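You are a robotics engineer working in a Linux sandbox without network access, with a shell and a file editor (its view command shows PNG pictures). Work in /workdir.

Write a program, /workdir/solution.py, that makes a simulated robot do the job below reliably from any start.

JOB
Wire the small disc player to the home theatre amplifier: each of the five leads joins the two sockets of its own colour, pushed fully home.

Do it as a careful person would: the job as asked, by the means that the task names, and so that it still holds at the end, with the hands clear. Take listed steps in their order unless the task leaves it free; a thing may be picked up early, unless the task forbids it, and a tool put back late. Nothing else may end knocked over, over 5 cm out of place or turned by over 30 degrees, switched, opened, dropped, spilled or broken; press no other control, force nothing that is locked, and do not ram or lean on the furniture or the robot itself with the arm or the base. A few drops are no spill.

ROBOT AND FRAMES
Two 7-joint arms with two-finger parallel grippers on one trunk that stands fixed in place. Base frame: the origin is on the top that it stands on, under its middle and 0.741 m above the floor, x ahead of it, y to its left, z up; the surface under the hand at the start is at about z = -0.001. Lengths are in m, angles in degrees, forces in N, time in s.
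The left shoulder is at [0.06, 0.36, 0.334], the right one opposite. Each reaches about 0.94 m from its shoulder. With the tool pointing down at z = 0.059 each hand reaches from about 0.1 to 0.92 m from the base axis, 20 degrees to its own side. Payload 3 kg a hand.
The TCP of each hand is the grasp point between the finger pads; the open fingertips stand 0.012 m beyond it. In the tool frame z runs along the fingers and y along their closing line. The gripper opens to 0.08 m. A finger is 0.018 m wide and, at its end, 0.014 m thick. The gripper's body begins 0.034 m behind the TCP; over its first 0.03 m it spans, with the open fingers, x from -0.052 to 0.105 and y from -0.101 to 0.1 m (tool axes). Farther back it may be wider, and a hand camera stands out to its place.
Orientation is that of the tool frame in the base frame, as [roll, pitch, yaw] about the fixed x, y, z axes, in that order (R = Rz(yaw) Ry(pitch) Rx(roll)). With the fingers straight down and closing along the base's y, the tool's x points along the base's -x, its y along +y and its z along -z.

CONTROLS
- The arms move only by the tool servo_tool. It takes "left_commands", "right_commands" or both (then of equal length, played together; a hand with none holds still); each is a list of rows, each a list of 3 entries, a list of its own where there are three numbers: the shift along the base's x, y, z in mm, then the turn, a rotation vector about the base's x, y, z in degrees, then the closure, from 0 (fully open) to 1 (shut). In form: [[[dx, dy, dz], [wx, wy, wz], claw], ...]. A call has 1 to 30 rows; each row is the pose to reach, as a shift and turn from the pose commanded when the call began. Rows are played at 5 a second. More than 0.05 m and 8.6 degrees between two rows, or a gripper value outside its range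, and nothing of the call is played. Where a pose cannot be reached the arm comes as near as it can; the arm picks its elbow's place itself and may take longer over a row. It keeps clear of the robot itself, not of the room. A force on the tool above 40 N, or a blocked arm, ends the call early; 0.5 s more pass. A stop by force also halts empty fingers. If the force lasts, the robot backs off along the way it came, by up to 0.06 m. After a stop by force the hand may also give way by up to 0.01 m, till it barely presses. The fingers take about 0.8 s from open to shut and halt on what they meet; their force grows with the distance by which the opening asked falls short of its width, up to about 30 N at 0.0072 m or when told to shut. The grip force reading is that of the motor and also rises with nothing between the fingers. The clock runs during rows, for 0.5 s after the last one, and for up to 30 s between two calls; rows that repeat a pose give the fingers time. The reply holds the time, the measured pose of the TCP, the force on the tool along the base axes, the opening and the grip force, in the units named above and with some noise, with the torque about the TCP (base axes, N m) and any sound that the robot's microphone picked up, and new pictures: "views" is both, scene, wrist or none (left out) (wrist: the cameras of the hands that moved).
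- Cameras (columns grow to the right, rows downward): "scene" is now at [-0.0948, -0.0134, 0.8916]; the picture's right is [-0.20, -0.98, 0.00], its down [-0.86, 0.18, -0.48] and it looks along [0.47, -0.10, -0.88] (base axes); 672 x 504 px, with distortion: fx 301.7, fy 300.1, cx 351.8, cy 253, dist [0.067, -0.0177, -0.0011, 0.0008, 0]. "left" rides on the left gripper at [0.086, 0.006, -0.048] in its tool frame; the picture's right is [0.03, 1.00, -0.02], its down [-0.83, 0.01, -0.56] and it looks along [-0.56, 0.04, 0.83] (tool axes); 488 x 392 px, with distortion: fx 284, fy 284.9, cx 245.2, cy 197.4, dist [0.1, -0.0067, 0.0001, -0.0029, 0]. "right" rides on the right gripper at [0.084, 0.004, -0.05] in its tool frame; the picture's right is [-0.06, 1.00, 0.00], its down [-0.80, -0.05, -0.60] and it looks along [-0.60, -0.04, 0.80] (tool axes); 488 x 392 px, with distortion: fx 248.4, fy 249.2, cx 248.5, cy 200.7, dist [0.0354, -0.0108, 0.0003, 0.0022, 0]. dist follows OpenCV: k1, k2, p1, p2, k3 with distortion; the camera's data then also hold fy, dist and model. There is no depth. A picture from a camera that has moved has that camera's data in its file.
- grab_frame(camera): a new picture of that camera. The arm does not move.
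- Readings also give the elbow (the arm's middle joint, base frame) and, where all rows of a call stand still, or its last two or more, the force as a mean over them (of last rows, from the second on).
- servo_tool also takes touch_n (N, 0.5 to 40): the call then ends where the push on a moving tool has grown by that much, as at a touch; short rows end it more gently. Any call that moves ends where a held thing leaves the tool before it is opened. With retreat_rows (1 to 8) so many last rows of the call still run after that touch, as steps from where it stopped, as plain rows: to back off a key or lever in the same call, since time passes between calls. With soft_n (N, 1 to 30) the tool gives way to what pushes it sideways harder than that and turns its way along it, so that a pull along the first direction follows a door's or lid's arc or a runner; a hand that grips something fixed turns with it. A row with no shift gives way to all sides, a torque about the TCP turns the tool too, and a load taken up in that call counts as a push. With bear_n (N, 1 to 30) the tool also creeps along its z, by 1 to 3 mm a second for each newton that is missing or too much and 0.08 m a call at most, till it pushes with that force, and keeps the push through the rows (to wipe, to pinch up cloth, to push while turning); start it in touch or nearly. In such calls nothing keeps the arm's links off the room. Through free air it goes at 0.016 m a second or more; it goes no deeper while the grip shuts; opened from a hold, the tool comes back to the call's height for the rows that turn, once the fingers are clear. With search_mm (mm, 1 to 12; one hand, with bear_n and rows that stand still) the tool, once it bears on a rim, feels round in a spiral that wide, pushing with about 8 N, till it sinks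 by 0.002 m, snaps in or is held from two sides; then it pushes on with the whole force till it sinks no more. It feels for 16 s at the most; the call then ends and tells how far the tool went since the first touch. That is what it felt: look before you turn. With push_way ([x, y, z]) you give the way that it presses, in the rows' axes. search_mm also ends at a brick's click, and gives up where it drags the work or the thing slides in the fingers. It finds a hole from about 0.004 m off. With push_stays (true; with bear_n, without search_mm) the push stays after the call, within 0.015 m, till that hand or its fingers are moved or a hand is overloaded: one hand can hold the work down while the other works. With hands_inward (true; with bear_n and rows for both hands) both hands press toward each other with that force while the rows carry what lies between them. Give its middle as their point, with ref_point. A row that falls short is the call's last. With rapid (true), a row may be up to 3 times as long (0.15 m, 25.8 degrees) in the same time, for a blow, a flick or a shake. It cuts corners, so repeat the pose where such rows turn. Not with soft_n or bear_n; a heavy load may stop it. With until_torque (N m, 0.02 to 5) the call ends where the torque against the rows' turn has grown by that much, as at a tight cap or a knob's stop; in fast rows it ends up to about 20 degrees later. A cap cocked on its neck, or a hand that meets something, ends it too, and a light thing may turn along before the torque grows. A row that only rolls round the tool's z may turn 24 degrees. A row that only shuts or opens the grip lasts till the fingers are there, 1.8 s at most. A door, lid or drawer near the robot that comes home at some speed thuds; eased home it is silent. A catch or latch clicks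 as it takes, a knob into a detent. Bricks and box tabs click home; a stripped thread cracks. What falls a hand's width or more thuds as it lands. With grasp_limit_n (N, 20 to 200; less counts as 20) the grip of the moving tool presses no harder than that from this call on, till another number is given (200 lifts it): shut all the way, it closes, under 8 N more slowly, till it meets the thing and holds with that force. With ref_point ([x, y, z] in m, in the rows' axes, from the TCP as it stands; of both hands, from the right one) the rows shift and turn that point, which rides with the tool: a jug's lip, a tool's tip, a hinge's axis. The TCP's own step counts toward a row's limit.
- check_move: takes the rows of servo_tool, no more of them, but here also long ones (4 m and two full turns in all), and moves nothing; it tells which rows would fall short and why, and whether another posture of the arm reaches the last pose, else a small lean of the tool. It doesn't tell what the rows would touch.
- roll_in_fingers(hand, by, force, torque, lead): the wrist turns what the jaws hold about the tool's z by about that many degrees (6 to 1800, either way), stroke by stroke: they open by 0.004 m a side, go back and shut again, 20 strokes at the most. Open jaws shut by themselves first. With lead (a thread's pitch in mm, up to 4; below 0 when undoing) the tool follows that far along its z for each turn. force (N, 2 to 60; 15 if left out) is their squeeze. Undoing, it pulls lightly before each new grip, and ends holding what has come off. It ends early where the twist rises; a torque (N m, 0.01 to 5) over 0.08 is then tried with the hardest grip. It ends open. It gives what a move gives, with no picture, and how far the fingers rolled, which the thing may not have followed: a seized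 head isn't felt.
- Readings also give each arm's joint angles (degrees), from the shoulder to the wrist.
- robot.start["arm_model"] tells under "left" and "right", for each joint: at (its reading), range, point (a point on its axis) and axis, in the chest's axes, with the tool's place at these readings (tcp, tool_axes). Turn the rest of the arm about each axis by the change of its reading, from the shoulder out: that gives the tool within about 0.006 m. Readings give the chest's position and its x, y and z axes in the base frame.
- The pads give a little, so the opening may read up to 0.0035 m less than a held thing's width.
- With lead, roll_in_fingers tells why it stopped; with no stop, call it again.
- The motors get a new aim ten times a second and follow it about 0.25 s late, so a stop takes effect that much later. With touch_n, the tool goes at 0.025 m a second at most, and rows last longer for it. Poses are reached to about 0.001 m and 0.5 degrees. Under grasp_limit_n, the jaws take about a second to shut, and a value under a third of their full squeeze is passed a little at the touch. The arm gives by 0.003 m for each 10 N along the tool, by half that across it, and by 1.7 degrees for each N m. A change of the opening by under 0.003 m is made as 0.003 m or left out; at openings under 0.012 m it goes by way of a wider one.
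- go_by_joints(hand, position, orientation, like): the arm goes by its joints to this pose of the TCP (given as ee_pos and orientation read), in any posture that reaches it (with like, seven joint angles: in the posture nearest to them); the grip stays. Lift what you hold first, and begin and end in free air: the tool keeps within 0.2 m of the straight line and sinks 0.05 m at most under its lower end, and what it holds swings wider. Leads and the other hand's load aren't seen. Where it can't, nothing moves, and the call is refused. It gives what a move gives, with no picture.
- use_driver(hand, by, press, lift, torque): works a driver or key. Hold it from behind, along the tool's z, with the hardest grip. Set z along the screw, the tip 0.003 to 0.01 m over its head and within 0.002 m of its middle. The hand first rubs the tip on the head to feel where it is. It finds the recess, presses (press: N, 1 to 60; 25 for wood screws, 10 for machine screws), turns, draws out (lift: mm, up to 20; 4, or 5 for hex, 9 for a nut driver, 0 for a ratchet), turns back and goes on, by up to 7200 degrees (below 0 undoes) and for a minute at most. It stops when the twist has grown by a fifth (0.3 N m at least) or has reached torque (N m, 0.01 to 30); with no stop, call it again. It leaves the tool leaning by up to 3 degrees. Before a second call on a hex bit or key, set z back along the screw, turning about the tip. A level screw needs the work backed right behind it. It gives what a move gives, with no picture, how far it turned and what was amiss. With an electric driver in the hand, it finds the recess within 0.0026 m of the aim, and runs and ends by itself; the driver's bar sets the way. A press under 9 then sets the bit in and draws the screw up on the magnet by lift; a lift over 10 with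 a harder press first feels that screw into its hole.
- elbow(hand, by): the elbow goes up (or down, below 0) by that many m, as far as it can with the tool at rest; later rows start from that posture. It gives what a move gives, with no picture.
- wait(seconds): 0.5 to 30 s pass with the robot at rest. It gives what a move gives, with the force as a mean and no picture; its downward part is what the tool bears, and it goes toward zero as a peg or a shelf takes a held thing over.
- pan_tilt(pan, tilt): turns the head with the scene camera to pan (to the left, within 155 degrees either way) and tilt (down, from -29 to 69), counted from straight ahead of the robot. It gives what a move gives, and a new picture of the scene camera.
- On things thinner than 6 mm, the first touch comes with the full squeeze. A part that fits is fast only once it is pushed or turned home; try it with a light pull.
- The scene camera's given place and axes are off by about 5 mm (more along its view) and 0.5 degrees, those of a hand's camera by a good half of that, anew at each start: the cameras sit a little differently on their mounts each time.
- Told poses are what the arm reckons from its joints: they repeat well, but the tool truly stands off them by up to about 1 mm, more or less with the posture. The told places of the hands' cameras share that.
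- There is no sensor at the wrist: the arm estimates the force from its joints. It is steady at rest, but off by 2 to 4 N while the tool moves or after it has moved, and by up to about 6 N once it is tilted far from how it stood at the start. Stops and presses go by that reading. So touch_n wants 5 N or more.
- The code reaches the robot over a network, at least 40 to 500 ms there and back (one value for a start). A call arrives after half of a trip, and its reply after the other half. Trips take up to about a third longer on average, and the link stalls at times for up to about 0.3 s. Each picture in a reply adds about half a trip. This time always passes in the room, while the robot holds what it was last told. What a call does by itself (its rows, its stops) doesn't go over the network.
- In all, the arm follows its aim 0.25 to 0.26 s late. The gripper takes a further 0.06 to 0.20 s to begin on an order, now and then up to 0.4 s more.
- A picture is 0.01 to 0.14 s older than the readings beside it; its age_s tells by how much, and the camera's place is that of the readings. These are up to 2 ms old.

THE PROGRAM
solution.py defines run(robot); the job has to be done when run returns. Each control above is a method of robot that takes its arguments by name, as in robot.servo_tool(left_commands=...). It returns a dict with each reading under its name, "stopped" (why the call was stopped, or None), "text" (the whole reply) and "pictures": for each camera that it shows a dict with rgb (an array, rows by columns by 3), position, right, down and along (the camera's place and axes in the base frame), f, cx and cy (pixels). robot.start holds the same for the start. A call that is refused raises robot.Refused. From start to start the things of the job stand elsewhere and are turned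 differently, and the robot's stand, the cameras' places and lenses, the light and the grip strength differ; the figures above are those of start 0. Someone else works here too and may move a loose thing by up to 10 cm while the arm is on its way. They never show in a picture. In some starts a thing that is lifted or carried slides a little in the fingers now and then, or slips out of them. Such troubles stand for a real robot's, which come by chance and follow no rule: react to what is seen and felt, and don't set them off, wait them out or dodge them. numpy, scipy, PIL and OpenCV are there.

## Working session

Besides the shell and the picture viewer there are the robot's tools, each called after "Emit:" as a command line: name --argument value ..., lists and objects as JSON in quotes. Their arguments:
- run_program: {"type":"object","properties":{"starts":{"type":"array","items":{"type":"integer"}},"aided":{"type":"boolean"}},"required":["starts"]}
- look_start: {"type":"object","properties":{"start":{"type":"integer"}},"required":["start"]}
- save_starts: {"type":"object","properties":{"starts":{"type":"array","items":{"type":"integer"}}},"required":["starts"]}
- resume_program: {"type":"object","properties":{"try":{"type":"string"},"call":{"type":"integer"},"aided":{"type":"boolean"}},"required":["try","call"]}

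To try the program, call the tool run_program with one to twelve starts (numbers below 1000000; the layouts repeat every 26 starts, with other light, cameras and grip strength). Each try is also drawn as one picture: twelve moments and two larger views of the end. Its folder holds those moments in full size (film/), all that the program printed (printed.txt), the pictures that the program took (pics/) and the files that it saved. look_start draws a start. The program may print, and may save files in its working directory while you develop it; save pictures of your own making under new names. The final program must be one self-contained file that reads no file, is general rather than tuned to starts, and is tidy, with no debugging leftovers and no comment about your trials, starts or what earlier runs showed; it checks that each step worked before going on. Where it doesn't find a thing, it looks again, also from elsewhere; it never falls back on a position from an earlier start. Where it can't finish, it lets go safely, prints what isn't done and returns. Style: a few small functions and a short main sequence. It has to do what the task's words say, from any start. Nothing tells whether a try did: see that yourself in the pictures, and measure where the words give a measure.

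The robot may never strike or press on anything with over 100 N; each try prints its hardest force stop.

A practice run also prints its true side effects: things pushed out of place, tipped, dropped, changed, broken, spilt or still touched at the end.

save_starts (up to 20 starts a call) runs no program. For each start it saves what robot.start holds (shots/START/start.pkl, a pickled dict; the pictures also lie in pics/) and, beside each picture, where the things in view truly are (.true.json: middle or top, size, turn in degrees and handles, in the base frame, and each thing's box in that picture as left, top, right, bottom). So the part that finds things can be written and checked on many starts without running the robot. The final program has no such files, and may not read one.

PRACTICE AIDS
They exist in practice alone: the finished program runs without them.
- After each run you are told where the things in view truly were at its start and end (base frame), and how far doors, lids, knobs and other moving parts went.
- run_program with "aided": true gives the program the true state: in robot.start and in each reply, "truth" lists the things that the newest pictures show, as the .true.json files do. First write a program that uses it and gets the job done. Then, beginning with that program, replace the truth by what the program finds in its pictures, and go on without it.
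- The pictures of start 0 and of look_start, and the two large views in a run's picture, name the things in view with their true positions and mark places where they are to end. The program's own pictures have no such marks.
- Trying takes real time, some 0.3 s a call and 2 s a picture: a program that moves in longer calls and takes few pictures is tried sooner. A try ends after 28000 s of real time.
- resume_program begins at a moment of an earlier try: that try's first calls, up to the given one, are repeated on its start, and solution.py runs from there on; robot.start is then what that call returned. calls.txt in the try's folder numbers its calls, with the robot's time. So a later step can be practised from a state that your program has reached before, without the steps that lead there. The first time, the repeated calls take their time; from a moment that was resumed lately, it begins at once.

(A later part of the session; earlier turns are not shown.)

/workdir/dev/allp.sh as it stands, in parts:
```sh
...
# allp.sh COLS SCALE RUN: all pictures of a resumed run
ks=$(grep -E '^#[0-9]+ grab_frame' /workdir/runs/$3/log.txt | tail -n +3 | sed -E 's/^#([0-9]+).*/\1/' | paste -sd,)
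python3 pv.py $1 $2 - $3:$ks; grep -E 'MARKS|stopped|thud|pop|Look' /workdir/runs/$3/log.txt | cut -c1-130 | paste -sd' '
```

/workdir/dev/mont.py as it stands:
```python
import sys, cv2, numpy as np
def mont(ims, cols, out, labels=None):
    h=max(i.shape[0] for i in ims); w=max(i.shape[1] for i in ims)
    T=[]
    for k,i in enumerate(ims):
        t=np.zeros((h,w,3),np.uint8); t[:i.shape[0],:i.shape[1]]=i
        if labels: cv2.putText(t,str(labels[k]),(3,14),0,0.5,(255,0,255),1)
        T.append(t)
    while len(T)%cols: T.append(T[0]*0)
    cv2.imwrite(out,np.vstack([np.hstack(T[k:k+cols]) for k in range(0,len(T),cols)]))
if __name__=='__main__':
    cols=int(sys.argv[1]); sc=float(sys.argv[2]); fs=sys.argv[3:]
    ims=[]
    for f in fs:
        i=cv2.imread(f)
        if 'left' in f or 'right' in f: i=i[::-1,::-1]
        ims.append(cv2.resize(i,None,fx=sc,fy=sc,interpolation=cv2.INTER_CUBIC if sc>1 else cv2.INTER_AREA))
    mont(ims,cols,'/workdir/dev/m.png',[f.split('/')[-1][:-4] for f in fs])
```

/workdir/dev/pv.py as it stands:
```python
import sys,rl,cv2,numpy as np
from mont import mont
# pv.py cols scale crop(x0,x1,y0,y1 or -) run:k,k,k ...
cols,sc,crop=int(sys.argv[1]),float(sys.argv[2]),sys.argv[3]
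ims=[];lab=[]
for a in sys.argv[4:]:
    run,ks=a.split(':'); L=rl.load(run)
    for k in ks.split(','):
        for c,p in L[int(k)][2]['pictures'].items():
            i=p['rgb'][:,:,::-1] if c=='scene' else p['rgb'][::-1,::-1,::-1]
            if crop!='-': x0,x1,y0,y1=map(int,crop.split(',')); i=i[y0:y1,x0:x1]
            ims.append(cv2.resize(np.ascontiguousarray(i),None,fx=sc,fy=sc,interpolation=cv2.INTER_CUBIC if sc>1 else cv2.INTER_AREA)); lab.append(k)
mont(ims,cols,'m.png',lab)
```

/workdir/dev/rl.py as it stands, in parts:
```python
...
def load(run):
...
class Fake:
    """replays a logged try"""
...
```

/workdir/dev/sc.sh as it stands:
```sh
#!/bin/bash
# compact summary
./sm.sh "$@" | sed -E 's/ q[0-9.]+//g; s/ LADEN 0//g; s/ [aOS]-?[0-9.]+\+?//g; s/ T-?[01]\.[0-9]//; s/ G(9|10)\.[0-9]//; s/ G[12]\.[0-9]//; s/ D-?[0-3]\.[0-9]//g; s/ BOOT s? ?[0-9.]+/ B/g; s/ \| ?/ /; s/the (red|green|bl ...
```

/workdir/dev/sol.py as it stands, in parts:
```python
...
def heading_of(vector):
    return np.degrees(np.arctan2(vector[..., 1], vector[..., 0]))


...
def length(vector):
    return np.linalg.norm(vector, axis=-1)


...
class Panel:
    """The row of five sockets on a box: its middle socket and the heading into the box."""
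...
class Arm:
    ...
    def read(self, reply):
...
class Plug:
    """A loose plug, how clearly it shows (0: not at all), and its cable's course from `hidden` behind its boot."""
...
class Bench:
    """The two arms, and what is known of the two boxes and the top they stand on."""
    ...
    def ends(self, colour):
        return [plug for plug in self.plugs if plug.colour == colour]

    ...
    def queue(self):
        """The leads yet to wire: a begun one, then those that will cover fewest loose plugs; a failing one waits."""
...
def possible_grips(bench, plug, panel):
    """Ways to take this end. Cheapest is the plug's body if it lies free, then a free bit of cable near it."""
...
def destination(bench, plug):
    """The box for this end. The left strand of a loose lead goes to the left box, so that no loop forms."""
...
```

Emit:
run_program --starts '[118,119,120,121,122,123,124,125,126,127,128,129]'

```text
start 118: the program ran to its end; ended at 1798 s after 928 calls; force stops 0; side effects: none; picture: runs/044_start118/film.png
truly, at the start (base frame, m): green signal lead middle [0.307, 0.299, 0.001]; green signal plug middle [0.435, 0.271, 0.004], turned 82.0 degrees; green signal plug middle [0.368, 0.201, 0.004], turned 12.0 degrees; white signal lead middle [0.284, 0.1, 0.001]; white signal plug middle [0.414, 0.117, 0.004], turned 85.0 degrees; white signal plug middle [0.409, 0.059, 0.004], turned 83.0 degrees; yellow signal lead middle [0.31, 0.072, 0.003]; yellow signal plug middle [0.394, -0.024, 0.004], turned 36.0 degrees; yellow signal plug middle [0.356, -0.043, 0.004], turned 48.0 degrees; red signal lead middle [0.279, -0.079, 0.001]; red signal plug middle [0.452, -0.093, 0.004], turned 86.0 degrees; red signal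 plug middle [0.331, -0.145, 0.004], turned 84.0 degrees; blue signal lead middle [0.248, -0.207, 0.001]; blue signal plug middle [0.358, -0.25, 0.004], turned 42.0 degrees; blue signal plug middle [0.331, -0.315, 0.004], turned 18.0 degrees; small disc player middle [0.583, 0.123, 0.031], turned -90.0 degrees
truly, at the end (base frame, m): green signal lead middle [0.413, -0.027, 0.022]; green signal plug middle [0.525, 0.131, 0.038], turned 82.0 degrees; green signal plug middle [0.47, -0.212, 0.038], turned 84.0 degrees; white signal lead middle [0.425, 0.038, 0.019]; white signal plug middle [0.535, 0.205, 0.037], turned 82.0 degrees; white signal plug middle [0.476, -0.138, 0.038], turned 85.0 degrees; yellow signal lead middle [0.385, -0.036, 0.013]; yellow signal plug middle [0.514, 0.058, 0.037], turned 82.0 degrees; yellow signal plug middle [0.473, -0.175, 0.037], turned 85.0 degrees; red signal lead middle [0.398, 0.049, 0.015]; red signal plug middle [0.53, 0.168, 0.038], turned 82.0 degrees; red signal plug middle [0.479, -0.101, 0.037], turned 85.0 degrees; blue signal lead middle [0.407, -0.067, 0.022]; blue signal plug middle [0.519, 0.094, 0.038], turned 82.0 degrees; blue signal plug middle [0.466, -0.249, 0.038], turned 84.0 degrees; home theatre amplifier middle [0.572, -0.183, 0.045], turned -95.0 degrees
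All ten plugs are home.

start 119: the program ran to its end; ended at 1491 s after 818 calls; force stops 0; side effects: none; picture: runs/044_start119/film.png
truly, at the start (base frame, m): green signal lead middle [0.274, -0.015, -0.004]; green signal plug middle [0.362, 0.086, -0.001], turned 126.0 degrees; green signal plug middle [0.395, 0.037, -0.001], turned 126.0 degrees; white signal lead middle [0.284, -0.097, -0.003]; white signal plug middle [0.396, -0.031, -0.001], turned 111.0 degrees; white signal plug middle [0.42, -0.084, -0.001], turned 105.0 degrees; yellow signal lead middle [0.293, -0.148, -0.005]; yellow signal plug middle [0.428, -0.131, -0.001], turned 93.0 degrees; yellow signal plug middle [0.416, -0.188, -0.001], turned 85.0 degrees; red signal lead middle [0.354, -0.292, -0.005]; red signal plug middle [0.457, -0.233, -0.001], turned 90.0 degrees; red signal plug middle [0.499, -0.312, -0.001], turned 69.0 degrees; blue signal lead middle [0.422, -0.525, -0.005]; blue signal plug middle [0.467, -0.426, -0.001], turned 129.0 degrees; blue signal plug middle [0.545, -0.435, -0.001], turned 119.0 degrees; small disc player middle [0.57, -0.007, 0.028], turned -77.0 degrees
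truly, at the end (base frame, m): green signal lead middle [0.422, -0.212, 0.025]; green signal plug middle [0.467, -0.03, 0.035], turned -71.0 degrees; green signal plug middle [0.541, -0.352, 0.035], turned -77.0 degrees; white signal lead middle [0.395, -0.131, 0.016]; white signal plug middle [0.449, 0.047, 0.035], turned 103.0 degrees; white signal plug middle [0.523, -0.274, 0.035], turned 103.0 degrees; yellow signal lead middle [0.394, -0.221, 0.014]; yellow signal plug middle [0.485, -0.108, 0.035], turned 103.0 degrees; yellow signal plug middle [0.532, -0.313, 0.035], turned 103.0 degrees; red signal lead middle [0.4, -0.153, 0.017]; red signal plug middle [0.458, 0.009, 0.035], turned 102.0 degrees; red signal plug middle [0.514, -0.236, 0.035], turned -77.0 degrees; blue signal lead middle [0.42, -0.252, 0.022]; blue signal plug middle [0.476, -0.069, 0.035], turned 103.0 degrees; blue signal plug middle [0.55, -0.391, 0.035], turned 103.0 degrees; home theatre amplifier middle [0.636, -0.289, 0.043], turned -77.0 degrees
All ten plugs are home.

start 120: the program ran to its end; ended at 1482 s after 795 calls; force stops 0; side effects: none; picture: runs/044_start120/film.png
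truly, at the start (base frame, m): green signal lead middle [0.22, 0.195, -0.005]; green signal plug middle [0.353, 0.183, -0.002], turned 53.0 degrees; green signal plug middle [0.322, 0.122, -0.002], turned 97.0 degrees; white signal lead middle [0.239, 0.022, -0.005]; white signal plug middle [0.368, 0.094, -0.002], turned 115.0 degrees; white signal plug middle [0.362, -0.013, -0.002], turned 95.0 degrees; yellow signal lead middle [0.265, -0.124, -0.005]; yellow signal plug middle [0.392, -0.131, -0.002], turned 104.0 degrees; yellow signal plug middle [0.388, -0.154, -0.002], turned 91.0 degrees; red signal lead middle [0.326, -0.195, -0.005]; red signal plug middle [0.458, -0.165, -0.002], turned 82.0 degrees; red signal plug middle [0.451, -0.223, -0.002], turned 82.0 degrees; blue signal lead middle [0.298, -0.313, -0.005]; blue signal plug middle [0.427, -0.283, -0.002], turned 102.0 degrees; blue signal plug middle [0.421, -0.38, -0.002], turned 71.0 degrees; small disc player middle [0.529, 0.112, 0.026], turned -95.0 degrees
truly, at the end (base frame, m): green signal lead middle [0.423, -0.091, 0.019]; green signal plug middle [0.48, 0.09, 0.033], turned 100.0 degrees; green signal plug middle [0.536, -0.237, 0.033], turned 100.0 degrees; white signal lead middle [0.428, -0.016, 0.015]; white signal plug middle [0.466, 0.164, 0.033], turned 100.0 degrees; white signal plug middle [0.522, -0.163, 0.033], turned 101.0 degrees; yellow signal lead middle [0.396, -0.111, 0.008]; yellow signal plug middle [0.493, 0.015, 0.032], turned 100.0 degrees; yellow signal plug middle [0.529, -0.2, 0.032], turned 100.0 degrees; red signal lead middle [0.385, -0.018, 0.012]; red signal plug middle [0.473, 0.127, 0.033], turned 100.0 degrees; red signal plug middle [0.515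, -0.125, 0.033], turned 100.0 degrees; blue signal lead middle [0.421, -0.119, 0.017]; blue signal plug middle [0.486, 0.053, 0.033], turned 99.0 degrees; blue signal plug middle [0.542, -0.274, 0.033], turned 100.0 degrees; home theatre amplifier middle [0.628, -0.182, 0.04], turned -80.0 degrees
All ten plugs are home.

start 121: the program ran to its end; ended at 1323 s after 778 calls; force stops 0; side effects: none; picture: runs/044_start121/film.png
truly, at the start (base frame, m): green signal lead middle [0.275, 0.364, -0.004]; green signal plug middle [0.403, 0.328, -0.001], turned 62.0 degrees; green signal plug middle [0.376, 0.277, -0.001], turned 62.0 degrees; white signal lead middle [0.306, 0.198, -0.004]; white signal plug middle [0.423, 0.132, -0.001], turned 51.0 degrees; white signal plug middle [0.392, 0.102, -0.001], turned 43.0 degrees; yellow signal lead middle [0.336, -0.06, -0.003]; yellow signal plug middle [0.416, 0.066, -0.001], turned 151.0 degrees; yellow signal plug middle [0.435, -0.015, -0.001], turned 155.0 degrees; red signal lead middle [0.259, -0.143, -0.003]; red signal plug middle [0.359, -0.077, -0.001], turned 122.0 degrees; red signal plug middle [0.4, -0.119, -0.001], turned 105.0 degrees; blue signal lead middle [0.272, -0.179, -0.004]; blue signal plug middle [0.406, -0.191, -0.001], turned 71.0 degrees; blue signal plug middle [0.386, -0.246, -0.001], turned 71.0 degrees; small disc player middle [0.551, 0.191, 0.028], turned -86.0 degrees
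truly, at the end (base frame, m): green signal lead middle [0.366, 0.018, 0.015]; green signal plug middle [0.449, 0.184, 0.035], turned 94.0 degrees; green signal plug middle [0.469, -0.144, 0.035], turned 94.0 degrees; white signal lead middle [0.361, 0.092, 0.013]; white signal plug middle [0.443, 0.262, 0.035], turned 94.0 degrees; white signal plug middle [0.464, -0.066, 0.035], turned 94.0 degrees; yellow signal lead middle [0.347, -0.005, 0.007]; yellow signal plug middle [0.454, 0.106, 0.035], turned 94.0 degrees; yellow signal plug middle [0.467, -0.105, 0.035], turned 94.0 degrees; red signal lead middle [0.371, 0.092, 0.02]; red signal plug middle [0.446, 0.223, 0.035], turned -85.0 degrees; red signal plug middle [0.461, -0.027, 0.035], turned -86.0 degrees; blue signal lead middle [0.368, -0.027, 0.016]; blue signal plug middle [0.452, 0.145, 0.035], turned 94.0 degrees; blue signal plug middle [0.472, -0.184, 0.035], turned 94.0 degrees; home theatre amplifier middle [0.571, -0.098, 0.043], turned -86.0 degrees
All ten plugs are home.

start 122: the program ran to its end; ended at 1127 s after 643 calls; force stops 0; side effects: none; picture: runs/044_start122/film.png
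truly, at the start (base frame, m): green signal lead middle [0.208, 0.217, -0.001]; green signal plug middle [0.308, 0.289, 0.002], turned 135.0 degrees; green signal plug middle [0.328, 0.159, 0.002], turned 39.0 degrees; white signal lead middle [0.231, -0.056, 0.0]; white signal plug middle [0.32, 0.04, 0.002], turned 122.0 degrees; white signal plug middle [0.356, -0.007, 0.002], turned 123.0 degrees; yellow signal lead middle [0.274, -0.073, -0.001]; yellow signal plug middle [0.403, -0.048, 0.002], turned 90.0 degrees; yellow signal plug middle [0.403, -0.107, 0.002], turned 89.0 degrees; red signal lead middle [0.308, -0.217, 0.0]; red signal plug middle [0.422, -0.163, 0.002], turned 123.0 degrees; red signal plug middle [0.441, -0.201, 0.002], turned 105.0 degrees; blue signal lead middle [0.345, -0.267, -0.001]; blue signal plug middle [0.476, -0.277, 0.002], turned 91.0 degrees; blue signal plug middle [0.469, -0.293, 0.002], turned 86.0 degrees; small disc player middle [0.567, 0.104, 0.03], turned -77.0 degrees
truly, at the end (base frame, m): green signal lead middle [0.405, -0.082, 0.017]; green signal plug middle [0.479, 0.089, 0.036], turned 100.0 degrees; green signal plug middle [0.526, -0.221, 0.036], turned 98.0 degrees; white signal lead middle [0.394, -0.006, 0.016]; white signal plug middle [0.466, 0.164, 0.036], turned 100.0 degrees; white signal plug middle [0.515, -0.145, 0.036], turned 98.0 degrees; yellow signal lead middle [0.389, -0.101, 0.011]; yellow signal plug middle [0.492, 0.013, 0.036], turned 100.0 degrees; yellow signal plug middle [0.521, -0.183, 0.036], turned 98.0 degrees; red signal lead middle [0.378, -0.006, 0.015]; red signal plug middle [0.472, 0.127, 0.036], turned 100.0 degrees; red signal plug middle [0.51, -0.107, 0.036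], turned 98.0 degrees; blue signal lead middle [0.411, -0.116, 0.019]; blue signal plug middle [0.485, 0.051, 0.037], turned 99.0 degrees; blue signal plug middle [0.531, -0.259, 0.036], turned 98.0 degrees; home theatre amplifier middle [0.622, -0.169, 0.044], turned -82.0 degrees
All ten plugs are home.

start 123: the program ran to its end; ended at 1159 s after 723 calls; force stops 0; side effects: none; picture: runs/044_start123/film.png
truly, at the start (base frame, m): green signal lead middle [0.181, 0.182, -0.001]; green signal plug middle [0.27, 0.216, 0.002], turned 74.0 degrees; green signal plug middle [0.339, 0.142, 0.002], turned 80.0 degrees; white signal lead middle [0.221, 0.021, 0.0]; white signal plug middle [0.328, 0.075, 0.002], turned 86.0 degrees; white signal plug middle [0.359, -0.051, 0.002], turned 61.0 degrees; yellow signal lead middle [0.265, 0.031, -0.001]; yellow signal plug middle [0.397, 0.099, 0.002], turned 127.0 degrees; yellow signal plug middle [0.368, 0.027, 0.002], turned 129.0 degrees; red signal lead middle [0.209, -0.14, 0.0]; red signal plug middle [0.343, -0.109, 0.002], turned 90.0 degrees; red signal plug middle [0.332, -0.154, 0.002], turned 100.0 degrees; blue signal lead middle [0.211, -0.181, -0.001]; blue signal plug middle [0.338, -0.208, 0.002], turned 67.0 degrees; blue signal plug middle [0.321, -0.255, 0.002], turned 69.0 degrees; small disc player middle [0.528, 0.159, 0.029], turned -90.0 degrees
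truly, at the end (base frame, m): green signal lead middle [0.35, -0.002, 0.018]; green signal plug middle [0.454, 0.164, 0.036], turned 89.0 degrees; green signal plug middle [0.411, -0.188, 0.036], turned 88.0 degrees; white signal lead middle [0.353, 0.068, 0.015]; white signal plug middle [0.456, 0.238, 0.036], turned 89.0 degrees; white signal plug middle [0.412, -0.113, 0.036], turned 88.0 degrees; yellow signal lead middle [0.321, -0.018, 0.011]; yellow signal plug middle [0.452, 0.09, 0.036], turned 89.0 degrees; yellow signal plug middle [0.411, -0.151, 0.035], turned 88.0 degrees; red signal lead middle [0.367, 0.07, 0.019]; red signal plug middle [0.455, 0.201, 0.036], turned 88.0 degrees; red signal plug middle [0.413, -0.076, 0.036], turned -92.0 degrees; blue signal lead middle [0.349, -0.044, 0.02]; blue signal plug middle [0.453, 0.127, 0.036], turned 88.0 degrees; blue signal plug middle [0.41, -0.225, 0.036], turned 88.0 degrees; home theatre amplifier middle [0.51, -0.153, 0.043], turned -91.0 degrees
All ten plugs are home.

start 124: the program ran to its end; ended at 1487 s after 926 calls; force stops 0; side effects: none; picture: runs/044_start124/film.png
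truly, at the start (base frame, m): green signal lead middle [0.246, 0.204, -0.005]; green signal plug middle [0.373, 0.239, -0.002], turned 93.0 degrees; green signal plug middle [0.376, 0.181, -0.002], turned 93.0 degrees; white signal lead middle [0.189, 0.069, -0.005]; white signal plug middle [0.297, 0.102, -0.002], turned 89.0 degrees; white signal plug middle [0.327, 0.096, -0.002], turned 107.0 degrees; yellow signal lead middle [0.268, 0.008, -0.005]; yellow signal plug middle [0.403, -0.013, -0.002], turned 70.0 degrees; yellow signal plug middle [0.381, -0.028, -0.002], turned 84.0 degrees; red signal lead middle [0.27, -0.226, -0.005]; red signal plug middle [0.34, -0.118, -0.002], turned 130.0 degrees; red signal plug middle [0.362, -0.143, -0.002], turned 170.0 degrees; blue signal lead middle [0.383, -0.358, -0.005]; blue signal plug middle [0.4, -0.26, -0.002], turned 151.0 degrees; blue signal plug middle [0.483, -0.241, -0.002], turned 157.0 degrees; home theatre amplifier middle [0.569, -0.117, 0.039], turned -79.0 degrees
truly, at the end (base frame, m): green signal lead middle [0.393, -0.017, 0.025]; green signal plug middle [0.435, 0.155, 0.032], turned -80.0 degrees; green signal plug middle [0.486, -0.168, 0.032], turned -81.0 degrees; white signal lead middle [0.359, 0.052, 0.01]; white signal plug middle [0.423, 0.228, 0.032], turned 100.0 degrees; white signal plug middle [0.474, -0.095, 0.032], turned 99.0 degrees; yellow signal lead middle [0.379, -0.047, 0.012]; yellow signal plug middle [0.447, 0.081, 0.032], turned -80.0 degrees; yellow signal plug middle [0.48, -0.132, 0.032], turned -81.0 degrees; red signal lead middle [0.339, 0.053, 0.01]; red signal plug middle [0.429, 0.191, 0.032], turned 100.0 degrees; red signal plug middle [0.468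, -0.058, 0.032], turned 99.0 degrees; blue signal lead middle [0.385, -0.057, 0.024]; blue signal plug middle [0.441, 0.118, 0.031], turned -80.0 degrees; blue signal plug middle [0.493, -0.205, 0.032], turned -81.0 degrees; home theatre amplifier middle [0.578, -0.115, 0.039], turned -80.0 degrees
All ten plugs are home.

start 125: the program ran to its end; ended at 2877 s after 1511 calls; force stops 2, the hardest at 40 N; side effects: set player was pushed out of place; picture: runs/044_start125/film.png
truly, at the start (base frame, m): green signal lead middle [0.166, 0.132, -0.007]; green signal plug middle [0.26, 0.163, -0.004], turned 68.0 degrees; green signal plug middle [0.316, 0.108, -0.004], turned 102.0 degrees; white signal lead middle [0.251, -0.004, -0.005]; white signal plug middle [0.357, 0.088, -0.004], turned 124.0 degrees; white signal plug middle [0.366, 0.035, -0.004], turned 114.0 degrees; yellow signal lead middle [0.304, -0.074, -0.007]; yellow signal plug middle [0.426, -0.024, -0.004], turned 100.0 degrees; yellow signal plug middle [0.436, -0.082, -0.004], turned 100.0 degrees; red signal lead middle [0.327, -0.16, -0.007]; red signal plug middle [0.464, -0.147, -0.004], turned 128.0 degrees; red signal plug middle [0.42, -0.142, -0.004], turned 130.0 degrees; blue signal lead middle [0.321, -0.304, -0.007]; blue signal plug middle [0.416, -0.299, -0.004], turned 81.0 degrees; blue signal plug middle [0.472, -0.329, -0.004], turned 88.0 degrees; small disc player middle [0.555, 0.089, 0.024], turned -79.0 degrees
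truly, at the end (base frame, m): green signal lead middle [0.341, -0.236, 0.01]; green signal plug middle [0.325, -0.07, 0.03], turned 126.0 degrees; green signal plug middle [0.515, -0.277, 0.031], turned 106.0 degrees; white signal lead middle [0.239, -0.146, 0.024]; white signal plug middle [0.279, -0.007, 0.031], turned 126.0 degrees; white signal plug middle [0.23, -0.087, -0.003], turned 54.0 degrees; yellow signal lead middle [0.331, -0.217, 0.009]; yellow signal plug middle [0.37, -0.132, 0.031], turned 126.0 degrees; yellow signal plug middle [0.504, -0.24, 0.031], turned 106.0 degrees; red signal lead middle [0.282, -0.149, 0.004]; red signal plug middle [0.302, -0.039, 0.03], turned -54.0 degrees; red signal plug middle [0.3, -0.236, -0.004], turned 169.0 degrees; blue signal lead middle [0.349, -0.249, 0.008]; blue signal plug middle [0.347, -0.101, 0.031], turned 126.0 degrees; blue signal plug middle [0.526, -0.314, 0.031], turned 106.0 degrees; small disc player middle [0.408, -0.009, 0.024], turned -54.0 degrees

start 126: the program ran to its end; ended at 1388 s after 841 calls; force stops 0; side effects: none; picture: runs/044_start126/film.png
truly, at the start (base frame, m): green signal lead middle [0.211, 0.122, 0.001]; green signal plug middle [0.291, 0.15, 0.003], turned 58.0 degrees; green signal plug middle [0.366, 0.061, 0.003], turned 79.0 degrees; white signal lead middle [0.28, 0.044, 0.0]; white signal plug middle [0.403, 0.092, 0.003], turned 98.0 degrees; white signal plug middle [0.412, 0.035, 0.003], turned 98.0 degrees; yellow signal lead middle [0.297, -0.109, 0.0]; yellow signal plug middle [0.391, -0.02, 0.003], turned 129.0 degrees; yellow signal plug middle [0.415, -0.055, 0.003], turned 109.0 degrees; red signal lead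 middle [0.271, -0.258, 0.0]; red signal plug middle [0.372, -0.164, 0.003], turned 151.0 degrees; red signal plug middle [0.345, -0.181, 0.004], turned 158.0 degrees; blue signal lead middle [0.329, -0.326, 0.0]; blue signal plug middle [0.457, -0.232, 0.003], turned 140.0 degrees; blue signal plug middle [0.417, -0.314, 0.003], turned 139.0 degrees; small disc player middle [0.556, 0.112, 0.031], turned -85.0 degrees
truly, at the end (base frame, m): green signal lead middle [0.384, -0.066, 0.022]; green signal plug middle [0.462, 0.106, 0.038], turned 93.0 degrees; green signal plug middle [0.47, -0.243, 0.038], turned 100.0 degrees; white signal lead middle [0.38, 0.003, 0.018]; white signal plug middle [0.458, 0.182, 0.037], turned 93.0 degrees; white signal plug middle [0.456, -0.169, 0.038], turned 100.0 degrees; yellow signal lead middle [0.354, -0.095, 0.012]; yellow signal plug middle [0.466, 0.031, 0.037], turned 93.0 degrees; yellow signal plug middle [0.463, -0.206, 0.037], turned 100.0 degrees; red signal lead middle [0.36, -0.004, 0.019]; red signal plug middle [0.45, -0.132, 0.037], turned 101.0 degrees; red signal plug middle [0.46, 0.144, 0.037], turned -88.0 degrees; blue signal lead middle [0.387, -0.11, 0.024]; blue signal plug middle [0.464, 0.069, 0.038], turned 92.0 degrees; blue signal plug middle [0.477, -0.281, 0.037], turned 100.0 degrees; home theatre amplifier middle [0.562, -0.189, 0.045], turned -80.0 degrees
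All ten plugs are home.

start 127: the program ran to its end; ended at 1199 s after 732 calls; force stops 0; side effects: none; picture: runs/044_start127/film.png
truly, at the start (base frame, m): green signal lead middle [0.292, 0.238, 0.0]; green signal plug middle [0.417, 0.237, 0.003], turned 68.0 degrees; green signal plug middle [0.416, 0.214, 0.003], turned 79.0 degrees; white signal lead middle [0.319, 0.142, 0.0]; white signal plug middle [0.419, 0.128, 0.003], turned 38.0 degrees; white signal plug middle [0.433, 0.042, 0.003], turned 37.0 degrees; yellow signal lead middle [0.301, -0.011, 0.0]; yellow signal plug middle [0.402, 0.042, 0.003], turned 88.0 degrees; yellow signal plug middle [0.444, -0.002, 0.003], turned 117.0 degrees; red signal lead middle [0.259, -0.11, 0.0]; red signal plug middle [0.401, -0.102, 0.003], turned 85.0 degrees; red signal plug middle [0.366, -0.171, 0.003], turned 63.0 degrees; blue signal lead middle [0.258, -0.192, 0.0]; blue signal plug middle [0.325, -0.25, 0.003], turned 27.0 degrees; blue signal plug middle [0.4, -0.236, 0.003], turned 70.0 degrees; home theatre amplifier middle [0.548, -0.193, 0.044], turned -104.0 degrees
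truly, at the end (base frame, m): green signal lead middle [0.394, -0.015, 0.019]; green signal plug middle [0.52, 0.125, 0.037], turned 80.0 degrees; green signal plug middle [0.443, -0.205, 0.037], turned 75.0 degrees; white signal lead middle [0.411, 0.053, 0.017]; white signal plug middle [0.534, 0.198, 0.037], turned 80.0 degrees; white signal plug middle [0.461, -0.133, 0.037], turned 75.0 degrees; yellow signal lead middle [0.369, -0.033, 0.012]; yellow signal plug middle [0.506, 0.052, 0.037], turned 80.0 degrees; yellow signal plug middle [0.452, -0.169, 0.037], turned 76.0 degrees; red signal lead middle [0.419, 0.047, 0.021]; red signal plug middle [0.527, 0.162, 0.037], turned -101.0 degrees; red signal plug middle [0.47, -0.097, 0.037], turned -104.0 degrees; blue signal lead middle [0.386, -0.056, 0.019]; blue signal plug middle [0.513, 0.089, 0.037], turned 79.0 degrees; blue signal plug middle [0.434, -0.241, 0.037], turned 75.0 degrees; home theatre amplifier middle [0.548, -0.193, 0.044], turned -104.0 degrees
All ten plugs are home.

start 128: the program ran to its end; ended at 1872 s after 986 calls; force stops 0; side effects: none; picture: runs/044_start128/film.png
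truly, at the start (base frame, m): green signal lead middle [0.235, 0.199, -0.007]; green signal plug middle [0.365, 0.23, -0.003], turned 91.0 degrees; green signal plug middle [0.366, 0.172, -0.003], turned 91.0 degrees; white signal lead middle [0.195, 0.04, -0.005]; white signal plug middle [0.263, 0.083, -0.003], turned 164.0 degrees; white signal plug middle [0.331, 0.055, -0.003], turned 85.0 degrees; yellow signal lead middle [0.285, -0.038, -0.007]; yellow signal plug middle [0.407, 0.02, -0.003], turned 122.0 degrees; yellow signal plug middle [0.413, -0.043, -0.003], turned 84.0 degrees; red signal lead middle [0.291, -0.19, -0.007]; red signal plug middle [0.435, -0.149, -0.003], turned 89.0 degrees; red signal plug middle [0.374, -0.172, -0.003], turned 147.0 degrees; blue signal lead middle [0.297, -0.24, -0.005]; blue signal plug middle [0.456, -0.254, -0.003], turned 64.0 degrees; blue signal plug middle [0.36, -0.318, -0.003], turned 112.0 degrees; small disc player middle [0.533, 0.132, 0.026], turned -82.0 degrees
truly, at the end (base frame, m): green signal lead middle [0.37, -0.061, 0.015]; green signal plug middle [0.437, 0.115, 0.033], turned 99.0 degrees; green signal plug middle [0.488, -0.212, 0.033], turned 99.0 degrees; white signal lead middle [0.382, 0.017, 0.019]; white signal plug middle [0.475, -0.133, 0.033], turned 98.0 degrees; white signal plug middle [0.425, 0.193, 0.033], turned 100.0 degrees; yellow signal lead middle [0.35, -0.088, 0.006]; yellow signal plug middle [0.45, 0.037, 0.033], turned 99.0 degrees; yellow signal plug middle [0.481, -0.173, 0.033], turned 99.0 degrees; red signal lead middle [0.34, 0.016, 0.014]; red signal plug middle [0.431, 0.155, 0.033], turned 99.0 degrees; red signal plug middle [0.469, -0.094,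 0.033], turned 100.0 degrees; blue signal lead middle [0.412, -0.082, 0.025]; blue signal plug middle [0.494, -0.251, 0.033], turned 99.0 degrees; blue signal plug middle [0.443, 0.076, 0.033], turned -92.0 degrees; home theatre amplifier middle [0.586, -0.156, 0.041], turned -81.0 degrees
All ten plugs are home.

start 129: the program ran to its end; ended at 1411 s after 708 calls; force stops 0; side effects: none; picture: runs/044_start129/film.png
truly, at the start (base frame, m): green signal lead middle [0.266, 0.255, -0.006]; green signal plug middle [0.398, 0.26, -0.003], turned 79.0 degrees; green signal plug middle [0.388, 0.202, -0.003], turned 79.0 degrees; white signal lead middle [0.214, 0.15, -0.006]; white signal plug middle [0.348, 0.178, -0.003], turned 89.0 degrees; white signal plug middle [0.334, 0.108, -0.003], turned 58.0 degrees; yellow signal lead middle [0.302, 0.031, -0.006]; yellow signal plug middle [0.436, 0.055, -0.003], turned 79.0 degrees; yellow signal plug middle [0.425, -0.002, -0.003], turned 79.0 degrees; red signal lead middle [0.284, -0.166, -0.006]; red signal plug middle [0.339, -0.056, -0.003], turned 144.0 degrees; red signal plug middle [0.39, -0.071, -0.003], turned 139.0 degrees; blue signal lead middle [0.214, -0.214, -0.005]; blue signal plug middle [0.351, -0.187, -0.003], turned 68.0 degrees; blue signal plug middle [0.33, -0.262, -0.003], turned 100.0 degrees; home theatre amplifier middle [0.545, -0.179, 0.04], turned -100.0 degrees
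truly, at the end (base frame, m): green signal lead middle [0.368, -0.025, 0.014]; green signal plug middle [0.492, 0.113, 0.032], turned 81.0 degrees; green signal plug middle [0.435, -0.2, 0.032], turned 79.0 degrees; white signal lead middle [0.382, 0.049, 0.013]; white signal plug middle [0.505, 0.19, 0.032], turned 81.0 degrees; white signal plug middle [0.449, -0.123, 0.033], turned 80.0 degrees; yellow signal lead middle [0.344, -0.052, 0.006]; yellow signal plug middle [0.479, 0.036, 0.032], turned 81.0 degrees; yellow signal plug middle [0.442, -0.162, 0.032], turned 80.0 degrees; red signal lead middle [0.368, 0.051, 0.008]; red signal plug middle [0.499, 0.152, 0.032], turned 81.0 degrees; red signal plug middle [0.455, -0.085, 0.032], turned 80.0 degrees; blue signal lead middle [0.362, -0.067, 0.013]; blue signal plug middle [0.486, 0.075, 0.032], turned 81.0 degrees; blue signal plug middle [0.429, -0.239, 0.032], turned 80.0 degrees; home theatre amplifier middle [0.545, -0.179, 0.04], turned -100.0 degrees
All ten plugs are home.
```

```bash
cd /workdir/dev; cat sm.sh; sed -i 's#^\./sm.sh "\$@" | sed -E .#&s/ MARKS \\[[^]]*\\]//g; s/ LADEN -?0\\.0//g; #' sc.sh; ./sc.sh 044_start125
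```

```text
#!/bin/bash
# one line per cycle
for r in "$@"; do echo "== $r"; grep -vE '^#|FIT|Warning|tint =' /workdir/runs/$r/log.txt | python3 -c "
import sys,re,os
skip=os.environ.get('SKIP','zzzz'); n=0
for l in sys.stdin:
    if re.search(skip,l): continue
    l=l.rstrip()
    if '====' in l:
        m=re.match(r'\s*==== (\w+) (\w) (\w)\w+ at d(\S+) s(\S+) h(\S+) q(\S+) slack (\S+) cost (\S+)',l)
        if m: c,p,a,d,s,h,q,sl,co=m.groups(); l='%d %s %s %s d%.0f s%.0f h%s q%.1f%s c%s'%(n,c[:3],p,a,float(d)*100,float(s)*100,h,float(q),' TUG%.0f'%(float(sl)*100) if float(sl) else '',co); n+=1
        print('\n'+l.strip(),end=' |')
    else:
        l=re.sub(r'-?\d+\.\d*(e-?\d+)?',lambda m:('%.1f'%float(m.group(0))) if 'LAY' not in l else '%.2f'%float(m.group(0)),l)
        if 'LAY' in l: l='LAY'
        for a,b in (('TOUCH ','T'),('AIM ','a'),('GAP ','G'),('DIP ','D'),('SHORT ','S'),(' False',''),(' True','+'),('OUT ','O'),('Looking again:','!!')): l=l.replace(a,b)
        print(' '+re.sub(r'\s+',' ',l).strip(),end='')
print()"; done

== 044_start125;;0 yel A r d5 s1 h-2 c0.7 ;1 yel P r d4 s8 h17 TUG4 c2.6 LAY;2 yel P r d11 s1 h2 c0.7 ;3 red P l d4 s-6 h21 TUG12 c3.3 LAY;4 red P r d9 s26 h9 c0.6 B;5 red A l d7 s-2 h-64 TUG21 c6.3 T3.2 LAY;6 blu P l d13 s-19 h-21 c0.8HALF LAY LADEN -1.0;7 blu A r d9 s-23 h-15 c0.8 ;8 blu P l d14 s-13 h22 TUG4 c3.0 LAY REFUSED go_by_joints it found no way there; nothing moved;9 blu P l d15 s-14 h13 c0.9 O?;10 gre A r d14 s22 h-18 c0.7HALF LAY LADEN -1.0;11 gre P r d17 s30 h19 c0.5 ;12 gre A r d18 s6 h-48 c0.8 ;13 red A l d-2 s0 h-53 TUG17 c10.9 T11.3 !! beside.;14 red A l d-2 s-1 h-65 TUG25 c12.5 T4.2 RISE 12.0 RISE 24.0 G0.0 !! notalone.;15 red A l d-1 s1 h-53 TUG23 c12.7 LAY LADEN -1.0;16 red A r d5 s6 h-0 c5.6 T6.4 G0.0 !! notalone.;17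 red A l d20 s12 h112 TUG26 c9.3 T3.7 RISE 12.0 RISE 24.0 G0.0 !! notalone.;18 whi P r d8 s24 h57 c0.5HALF LAY;19 whi P r d10 s21 h33 c0.5 T4.6 LAY LADEN -1.0 !! plug was taken too high up.;20 whi P r d20 s25 h81 c0.5HALF LAY LADEN -1.0;21 whi P r d13 s23 h47 c0.5HALF LAY LADEN -1.0;22 whi P r d14 s18 h40 c0.5 B B;23 whi A r d5 s16 h76 TUG9 c8.8 T8.0 !! beside.;24 whi A r d4 s16 h75 TUG12 c9.6 !! cable notseen.;25 whi A r d4 s16 h75 TUG14 c10.5 T7.1 !! beside.;26 whi A r d5 s14 h67 TUG8 c10.6 T7.0 !! beside.;27 whi A l d5 s12 h55 TUG20 c6.7 LAY;28 whi A r d7 s17 h56 TUG9 c6.1 LAY TAUT;29 red A r d14 s18 h40 TUG26 c14.6 T3.6 LAY LADEN 1.0;30 red A l d9 s0 h-90 TUG5 c11.6 T6.0 !! another.;31 red A l d9 s1 h-84 TUG4 c17.1 T3.6 LAY;32 red A l d22 s-7 h-99 c5.7 T3.1 LAY TAUT !! plug was taken too high up.;33 whi A r d26 s7 h101 c6.0 T15.4 !! beside.;34 whi A l d26 s8 h104 TUG22 c8.3 LAY TAUT;35 red A r d19 s9 h26 c0.8 !! plug notseen.;36 red A r d19 s9 h26 c5.8 !! plug notseen.;37 whi A r d27 s7 h118 c10.9 !! notsent.;38 whi A l d27 s7 h121 TUG4 c13.2 !! notsent.;39 whi A l d27 s7 h120 TUG6 c13.8 LADEN 1.0 !! notsent.;40 whi A l d27 s7 h119 TUG8 c14.6 T15.5 !! beside.;41 red A r d19 s9 h26 TUG4 c9.1 !! notsent.;42 red A l d23 s-9 h-115 c5.7 T7.9 !! beside.;43 red A r d19 s9 h25 c10.8 !! plug notseen.;44 whi A l d27 s7 h118 TUG11 c15.3 T6.5 !! beside. Leads that are not done: red, white.
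```

```bash
cd /workdir/dev; python3 t10.py 044_start125:3,4,5,6,13,16,17,18,22,23,28,29; cat t32.py; python3 t32.py 044_start125
```

```text
125:3 red 3.3 False left 0 1+0s | 125:4 blue 0.8 True left 0.0 1+0s | 125:5 red 2.6 False left 0 1+0s | 125:6 blue 0.8 True left 0.0 2+0s | 125:13 red 11.3 False left 0 2+0s | 125:16 red 5.6 False right 0.0 1+0s | 125:17 red 8.5 False right 0 1+0s | 125:18 red 6.5 False left 0 1+0s | 125:22 red 8.5 False right 0 1+0s | 125:23 red 0.6 False right 0.0 1+0s | 125:28 red 5.4 False left 0 1+0s | 125:29 red 11.6 False right 0 1+0s | import pickle,sys,numpy as np
for run in sys.argv[1:]:
    L=pickle.load(open(f'../runs/{run}/log.pkl','rb')); c=-1; prev=None; fl={'left':0,'right':0}; o=[]
    for k,(n,kw,r,st) in enumerate(L):
        if n=='note':
            c+=1; P=np.array([[*p['middle'][:2],p['heading']] for p in st['panels']])
            if prev is not None:
                for i in (0,1):
                    d=P[i]-prev[i]
                    if np.hypot(*d[:2])>0.018 or abs(d[2])>6: o.append(f'[c{c-1} #{k} {"PA"[i]} moved {d[0]*100:.0f},{d[1]*100:.0f}cm {d[2]:.0f}d]')
            prev=P
        elif isinstance(r,dict) and 'left_ee_pos' in r:
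            for h in fl:
                q=r[h+'_joint angles']; f=abs(q[4])>75
                if f and not fl[h]: o.append(f'c{c} #{k} {h[0]} flip {"/".join(st[4:])[-22:]} q5={q[4]:.0f} q6={q[5]:.0f};')
                fl[h]=f
    print(run,' '.join(o))
044_start125 c0 #31 r flip ith/pick_up/press/move q5=-80 q6=-3; c2 #108 r flip ith/pick_up/reach/move q5=-103 q6=5; c7 #322 r flip ith/pick_up/reach/move q5=-83 q6=2; c7 #335 r flip with/insert/reach/move q5=-90 q6=-0; c15 #689 l flip l_with/shed_cable/move q5=147 q6=50; [c15 #702 P moved -1,-4cm 12d] c19 #821 r flip l_with/shed_cable/move q5=-109 q6=70; c22 #919 r flip ith/pick_up/reach/move q5=-76 q6=-12; [c22 #987 P moved 2,2cm -12d] c29 #1183 r flip l_with/shed_cable/move q5=133 q6=52; c33 #1302 r flip ith/pick_up/reach/move q5=102 q6=18; c37 #1391 r flip ith/pick_up/reach/move q5=88 q6=15;
```

View /workdir/dev/m.png

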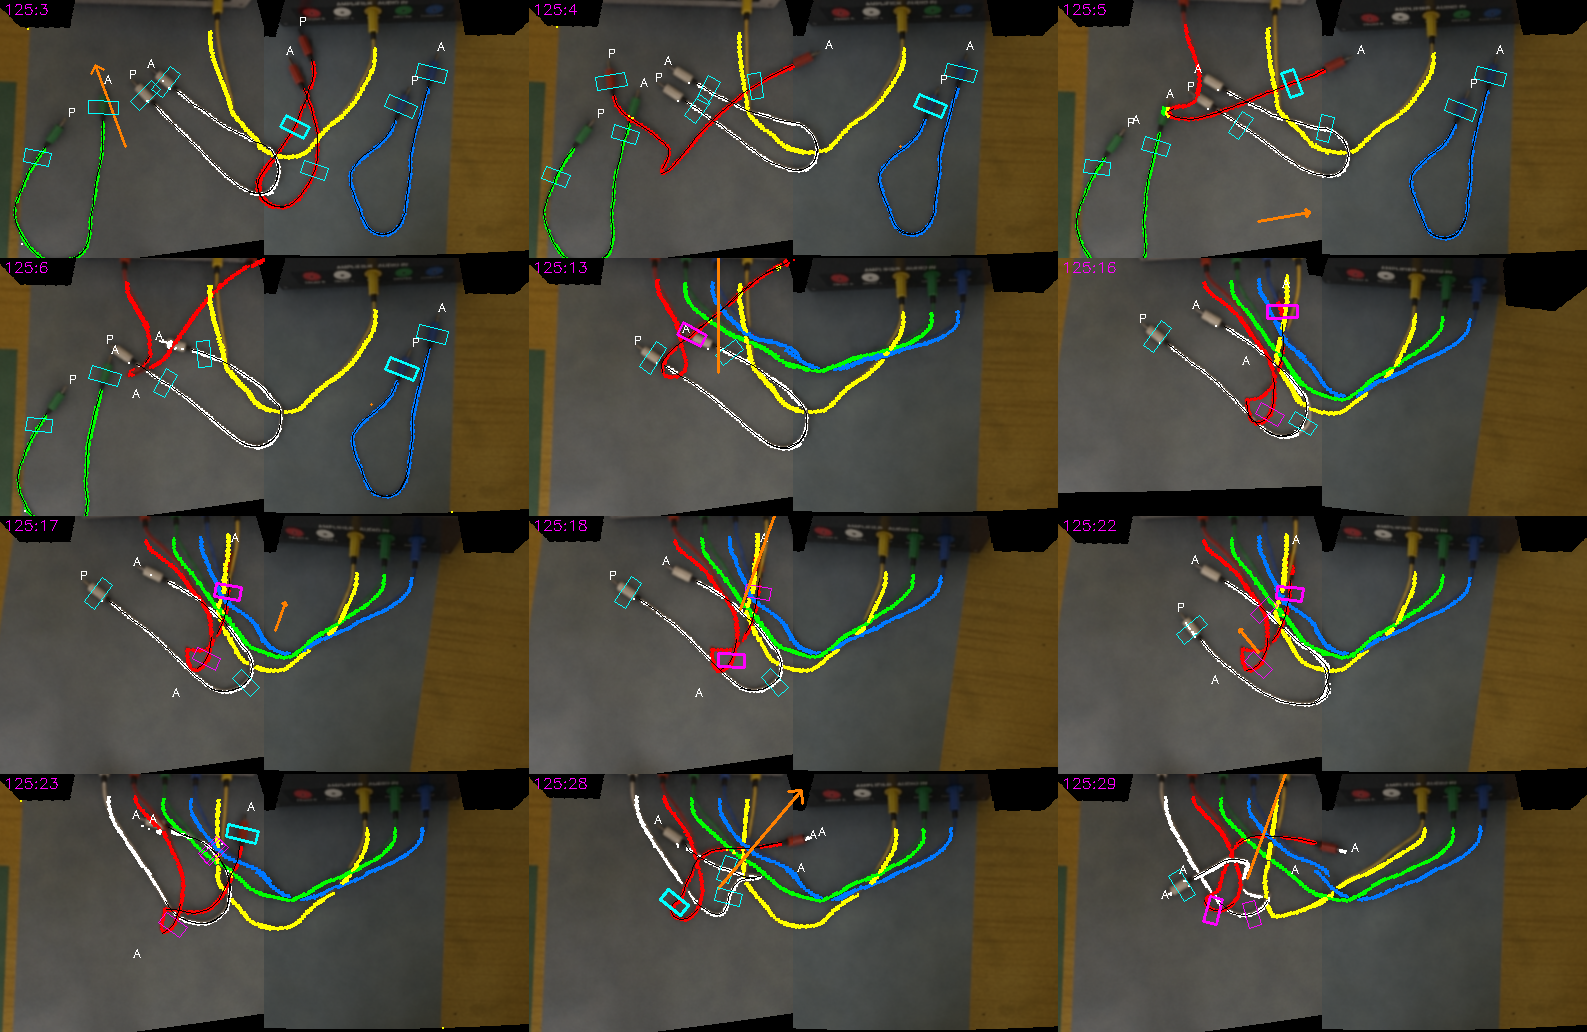

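```bash
cd /workdir/dev; cat > t37.py <<'E'
import sys,rl,numpy as np
from sol import *
def state(run,c):
    L=rl.load(run); b=Bench(rl.Fake(L)); N=[x[3] for x in L if x[0]=='note'][c]
    b.panels=[Panel(**p) for p in N['panels']]; b.top=N['top']; b.tried=N['tried']; b.cables=N['cables']; b.plugs=[Plug(**p) for p in N['plugs']]
    return b,N
if __name__=='__main__':
    np.set_printoptions(precision=3,suppress=True)
    b,N=state(sys.argv[1],int(sys.argv[2])); col=sys.argv[3]; print(N['grip'],b.tried,b.queue())
    for p in b.ends(col):
        print(p.middle,p.heading,p.quality,p.hidden,len(p.cable))
        for g in sorted(possible_grips(b,p,destination(b,p)),key=lambda g:g.cost)[:4]: print('  ',g.arm.side,g.spot,round(g.slack,3),round(g.cost,2),g.about)
E
python3 t37.py 044_start125 5 red; grep -n "====" ../runs/044_start125/log.txt | sed -n 6,7p; ks=$(grep -B3 -E 'LADEN -?1' ../runs/044_start125/log.txt | grep grab_frame | sed -E 's/^#([0-9]+).*/\1/' | awk '{printf "%d,%d,",$1-3,$1}'); echo $ks; python3 pv.py 4 0.7 0,488,0,170 044_start125:${ks%,}; grep MARKS ../runs/044_start125/log.txt | paste -sd' ' | sed 's/ *MARKS//g'
```

```text
{'spot': array([ 0.318,  0.056, -0.004]), 'heading': np.float64(-40.999999999999915), 'slack': 0.212, 'lean': 0.0, 'opening': 0.012, 'cost': np.float64(6.255846269422862), 'about': 0, 'halfway': np.False_} {'red': [], 'green': [], 'blue': [], 'yellow': [], 'white': []} ['red', 'blue', 'white', 'green']
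[ 0.437 -0.119 -0.004] -51.0 1.2019004821777344 0.0 24
   left [ 0.318  0.056 -0.004] 0.212 6.26 0
   right [ 0.318  0.056 -0.004] 0.212 6.43 0
   right [ 0.318  0.056 -0.004] 0.212 6.93 180
   left [ 0.318  0.056 -0.004] 0.212 7.51 180
[ 0.305  0.117 -0.004] 124.38375000000005 0.0 0.2899999999999999 2
299:  ==== red A left at d0.067 s-0.022 h-64 q1.20 slack 0.212 cost 6.3
353:  ==== blue P left at d0.131 s-0.194 h-21 q1.11 slack 0.000 cost 0.8HALF
299,302,472,475,685,688,817,820,856,859,895,898,1179,1182,1440,1443,
 [0. 0.] [0. 0.] [0. 0.] [0. 0.] [0. 0.] [0. 0.] [3. 6.] [ 2. 10.] [0. 0.] [0. 0.] [0. 0.] [2. 2.] [ 2. 10.] [0. 0.] [0. 0.] [0. 0.] [0. 0.] [1. 1.] [ 0. 11.] [0. 5.] [0. 0.] [0. 2.] [0. 0.] [1. 0.] [0. 0.] [2. 3.] [2. 3.] [1. 4.] [ 1. 11.] [0. 0.] [1. 5.] [2. 2.] [0. 0.] [ 9. 60.] [ 1. 12.] [0. 0.] [0. 1.] [0. 2.] [0. 0.] [0. 0.] [0. 3.] [0. 2.] [0. 0.] [0. 0.] [0. 0.] [0. 0.] [18. 12.] [0. 0.] [0. 0.] [0. 0.] [0. 1.] [0. 0.] [0. 0.] [2. 3.] [2. 3.] [0. 0.] [0. 0.] [0. 0.] [0. 0.] [1. 2.] [0. 2.] [0. 0.] [0. 0.] [7. 2.] [0. 2.] [0. 3.] [0. 0.] [0. 0.] [0. 0.] [1. 0.] [0. 1.] [0. 0.]
```

View /workdir/dev/m.png

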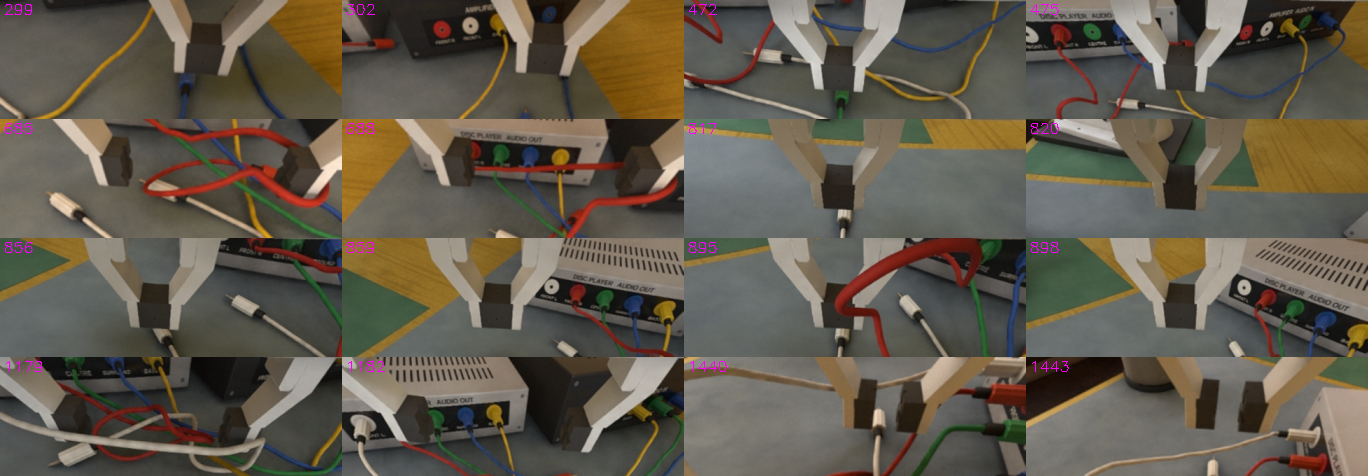

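```bash
cd /workdir/dev; cat > t38.py <<'E'
import pickle,glob,numpy as np,collections,re
from sol import *
C=collections.defaultdict(collections.Counter)
for f in sorted(glob.glob('../runs/03[1245]*/log.pkl')+glob.glob('../runs/04[4-9]*/log.pkl')+glob.glob('../runs/05*/log.pkl')):
    L=pickle.load(open(f,'rb')); N=[x[3] for x in L if x[0]=='note']; T=[t for t in open(f[:-3]+'txt').read().split('  ==== ')[1:] if not t.startswith('inspect')]
    for j,s in enumerate(N):
        g=s['grip']
        if not g['slack'] or g['cost']>6.5: continue
        col=T[j].split()[0]
        for q in s['plugs']:
            k=np.where(length(q['cable']-g['spot'])<1e-6)[0]
            if len(k) and 0<k[0]<len(q['cable'])-1: sk=abs((g['heading']-g['about']-heading_of(q['cable'][k[0]-1]-q['cable'][k[0]+1])+90)%180-90)
        t=re.search(r'TOUCH (\S+)',T[j]); c=C[int(round(sk/5)*5)]; c['n']+=1
        c['high']+=bool(t and float(t.group(1))>2); c['bad']+='Looking' in T[j]; c['taut']+='TAUT' in T[j]
        c=C['slack',int(g['slack']/0.04)*4]; c['n']+=1
        c['good']+=j+1<len(N) and T[j+1].split()[0]==col and not N[j+1]['grip']['slack'] and 'Looking' not in T[j+1]
for k in sorted(C,key=str): print(k,dict(C[k]))
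E
python3 t38.py; grep -nE "FIT.*False|====" ../runs/044_start125/log.txt | grep -B2 -m2 False | cut -c1-150; grep -E "above 40|force on the tool (rose|was|reached)|pop|thud" ../runs/044_start125/log.txt | cut -c1-170
```

```text
353:  ==== blue P left at d0.131 s-0.194 h-21 q1.11 slack 0.000 cost 0.8HALF
403:  ==== blue A right at d0.093 s-0.231 h-15 q1.11 slack 0.000 cost 0.8
437:   FIT [ 0.5143 -0.2347  0.0293] 15.37 0.03855 [0.   0.   1.04 0.09 0.02] 0.016 False
--
622:  ==== green P right at d0.166 s0.296 h19 q1.20 slack 0.000 cost 0.5
677:  ==== green A right at d0.175 s0.056 h-48 q1.26 slack 0.000 cost 0.8
709:   FIT [ 0.5138 -0.2357  0.0301] 15.44 0.03855 [0.   1.56 0.02 0.01 0.04] 0.016 FalseTraceback (most recent call last):
  File "/workdir/dev/t38.py", line 12, in <module>
    if len(k) and 0<k[0]<len(q['cable'])-1: sk=abs((g['heading']-g['about']-heading_of(q['cable'][k[0]-1]-q['cable'][k[0]+1])+90)%180-90)
                                                                 ~^^^^^^^^^
KeyError: 'about'
```

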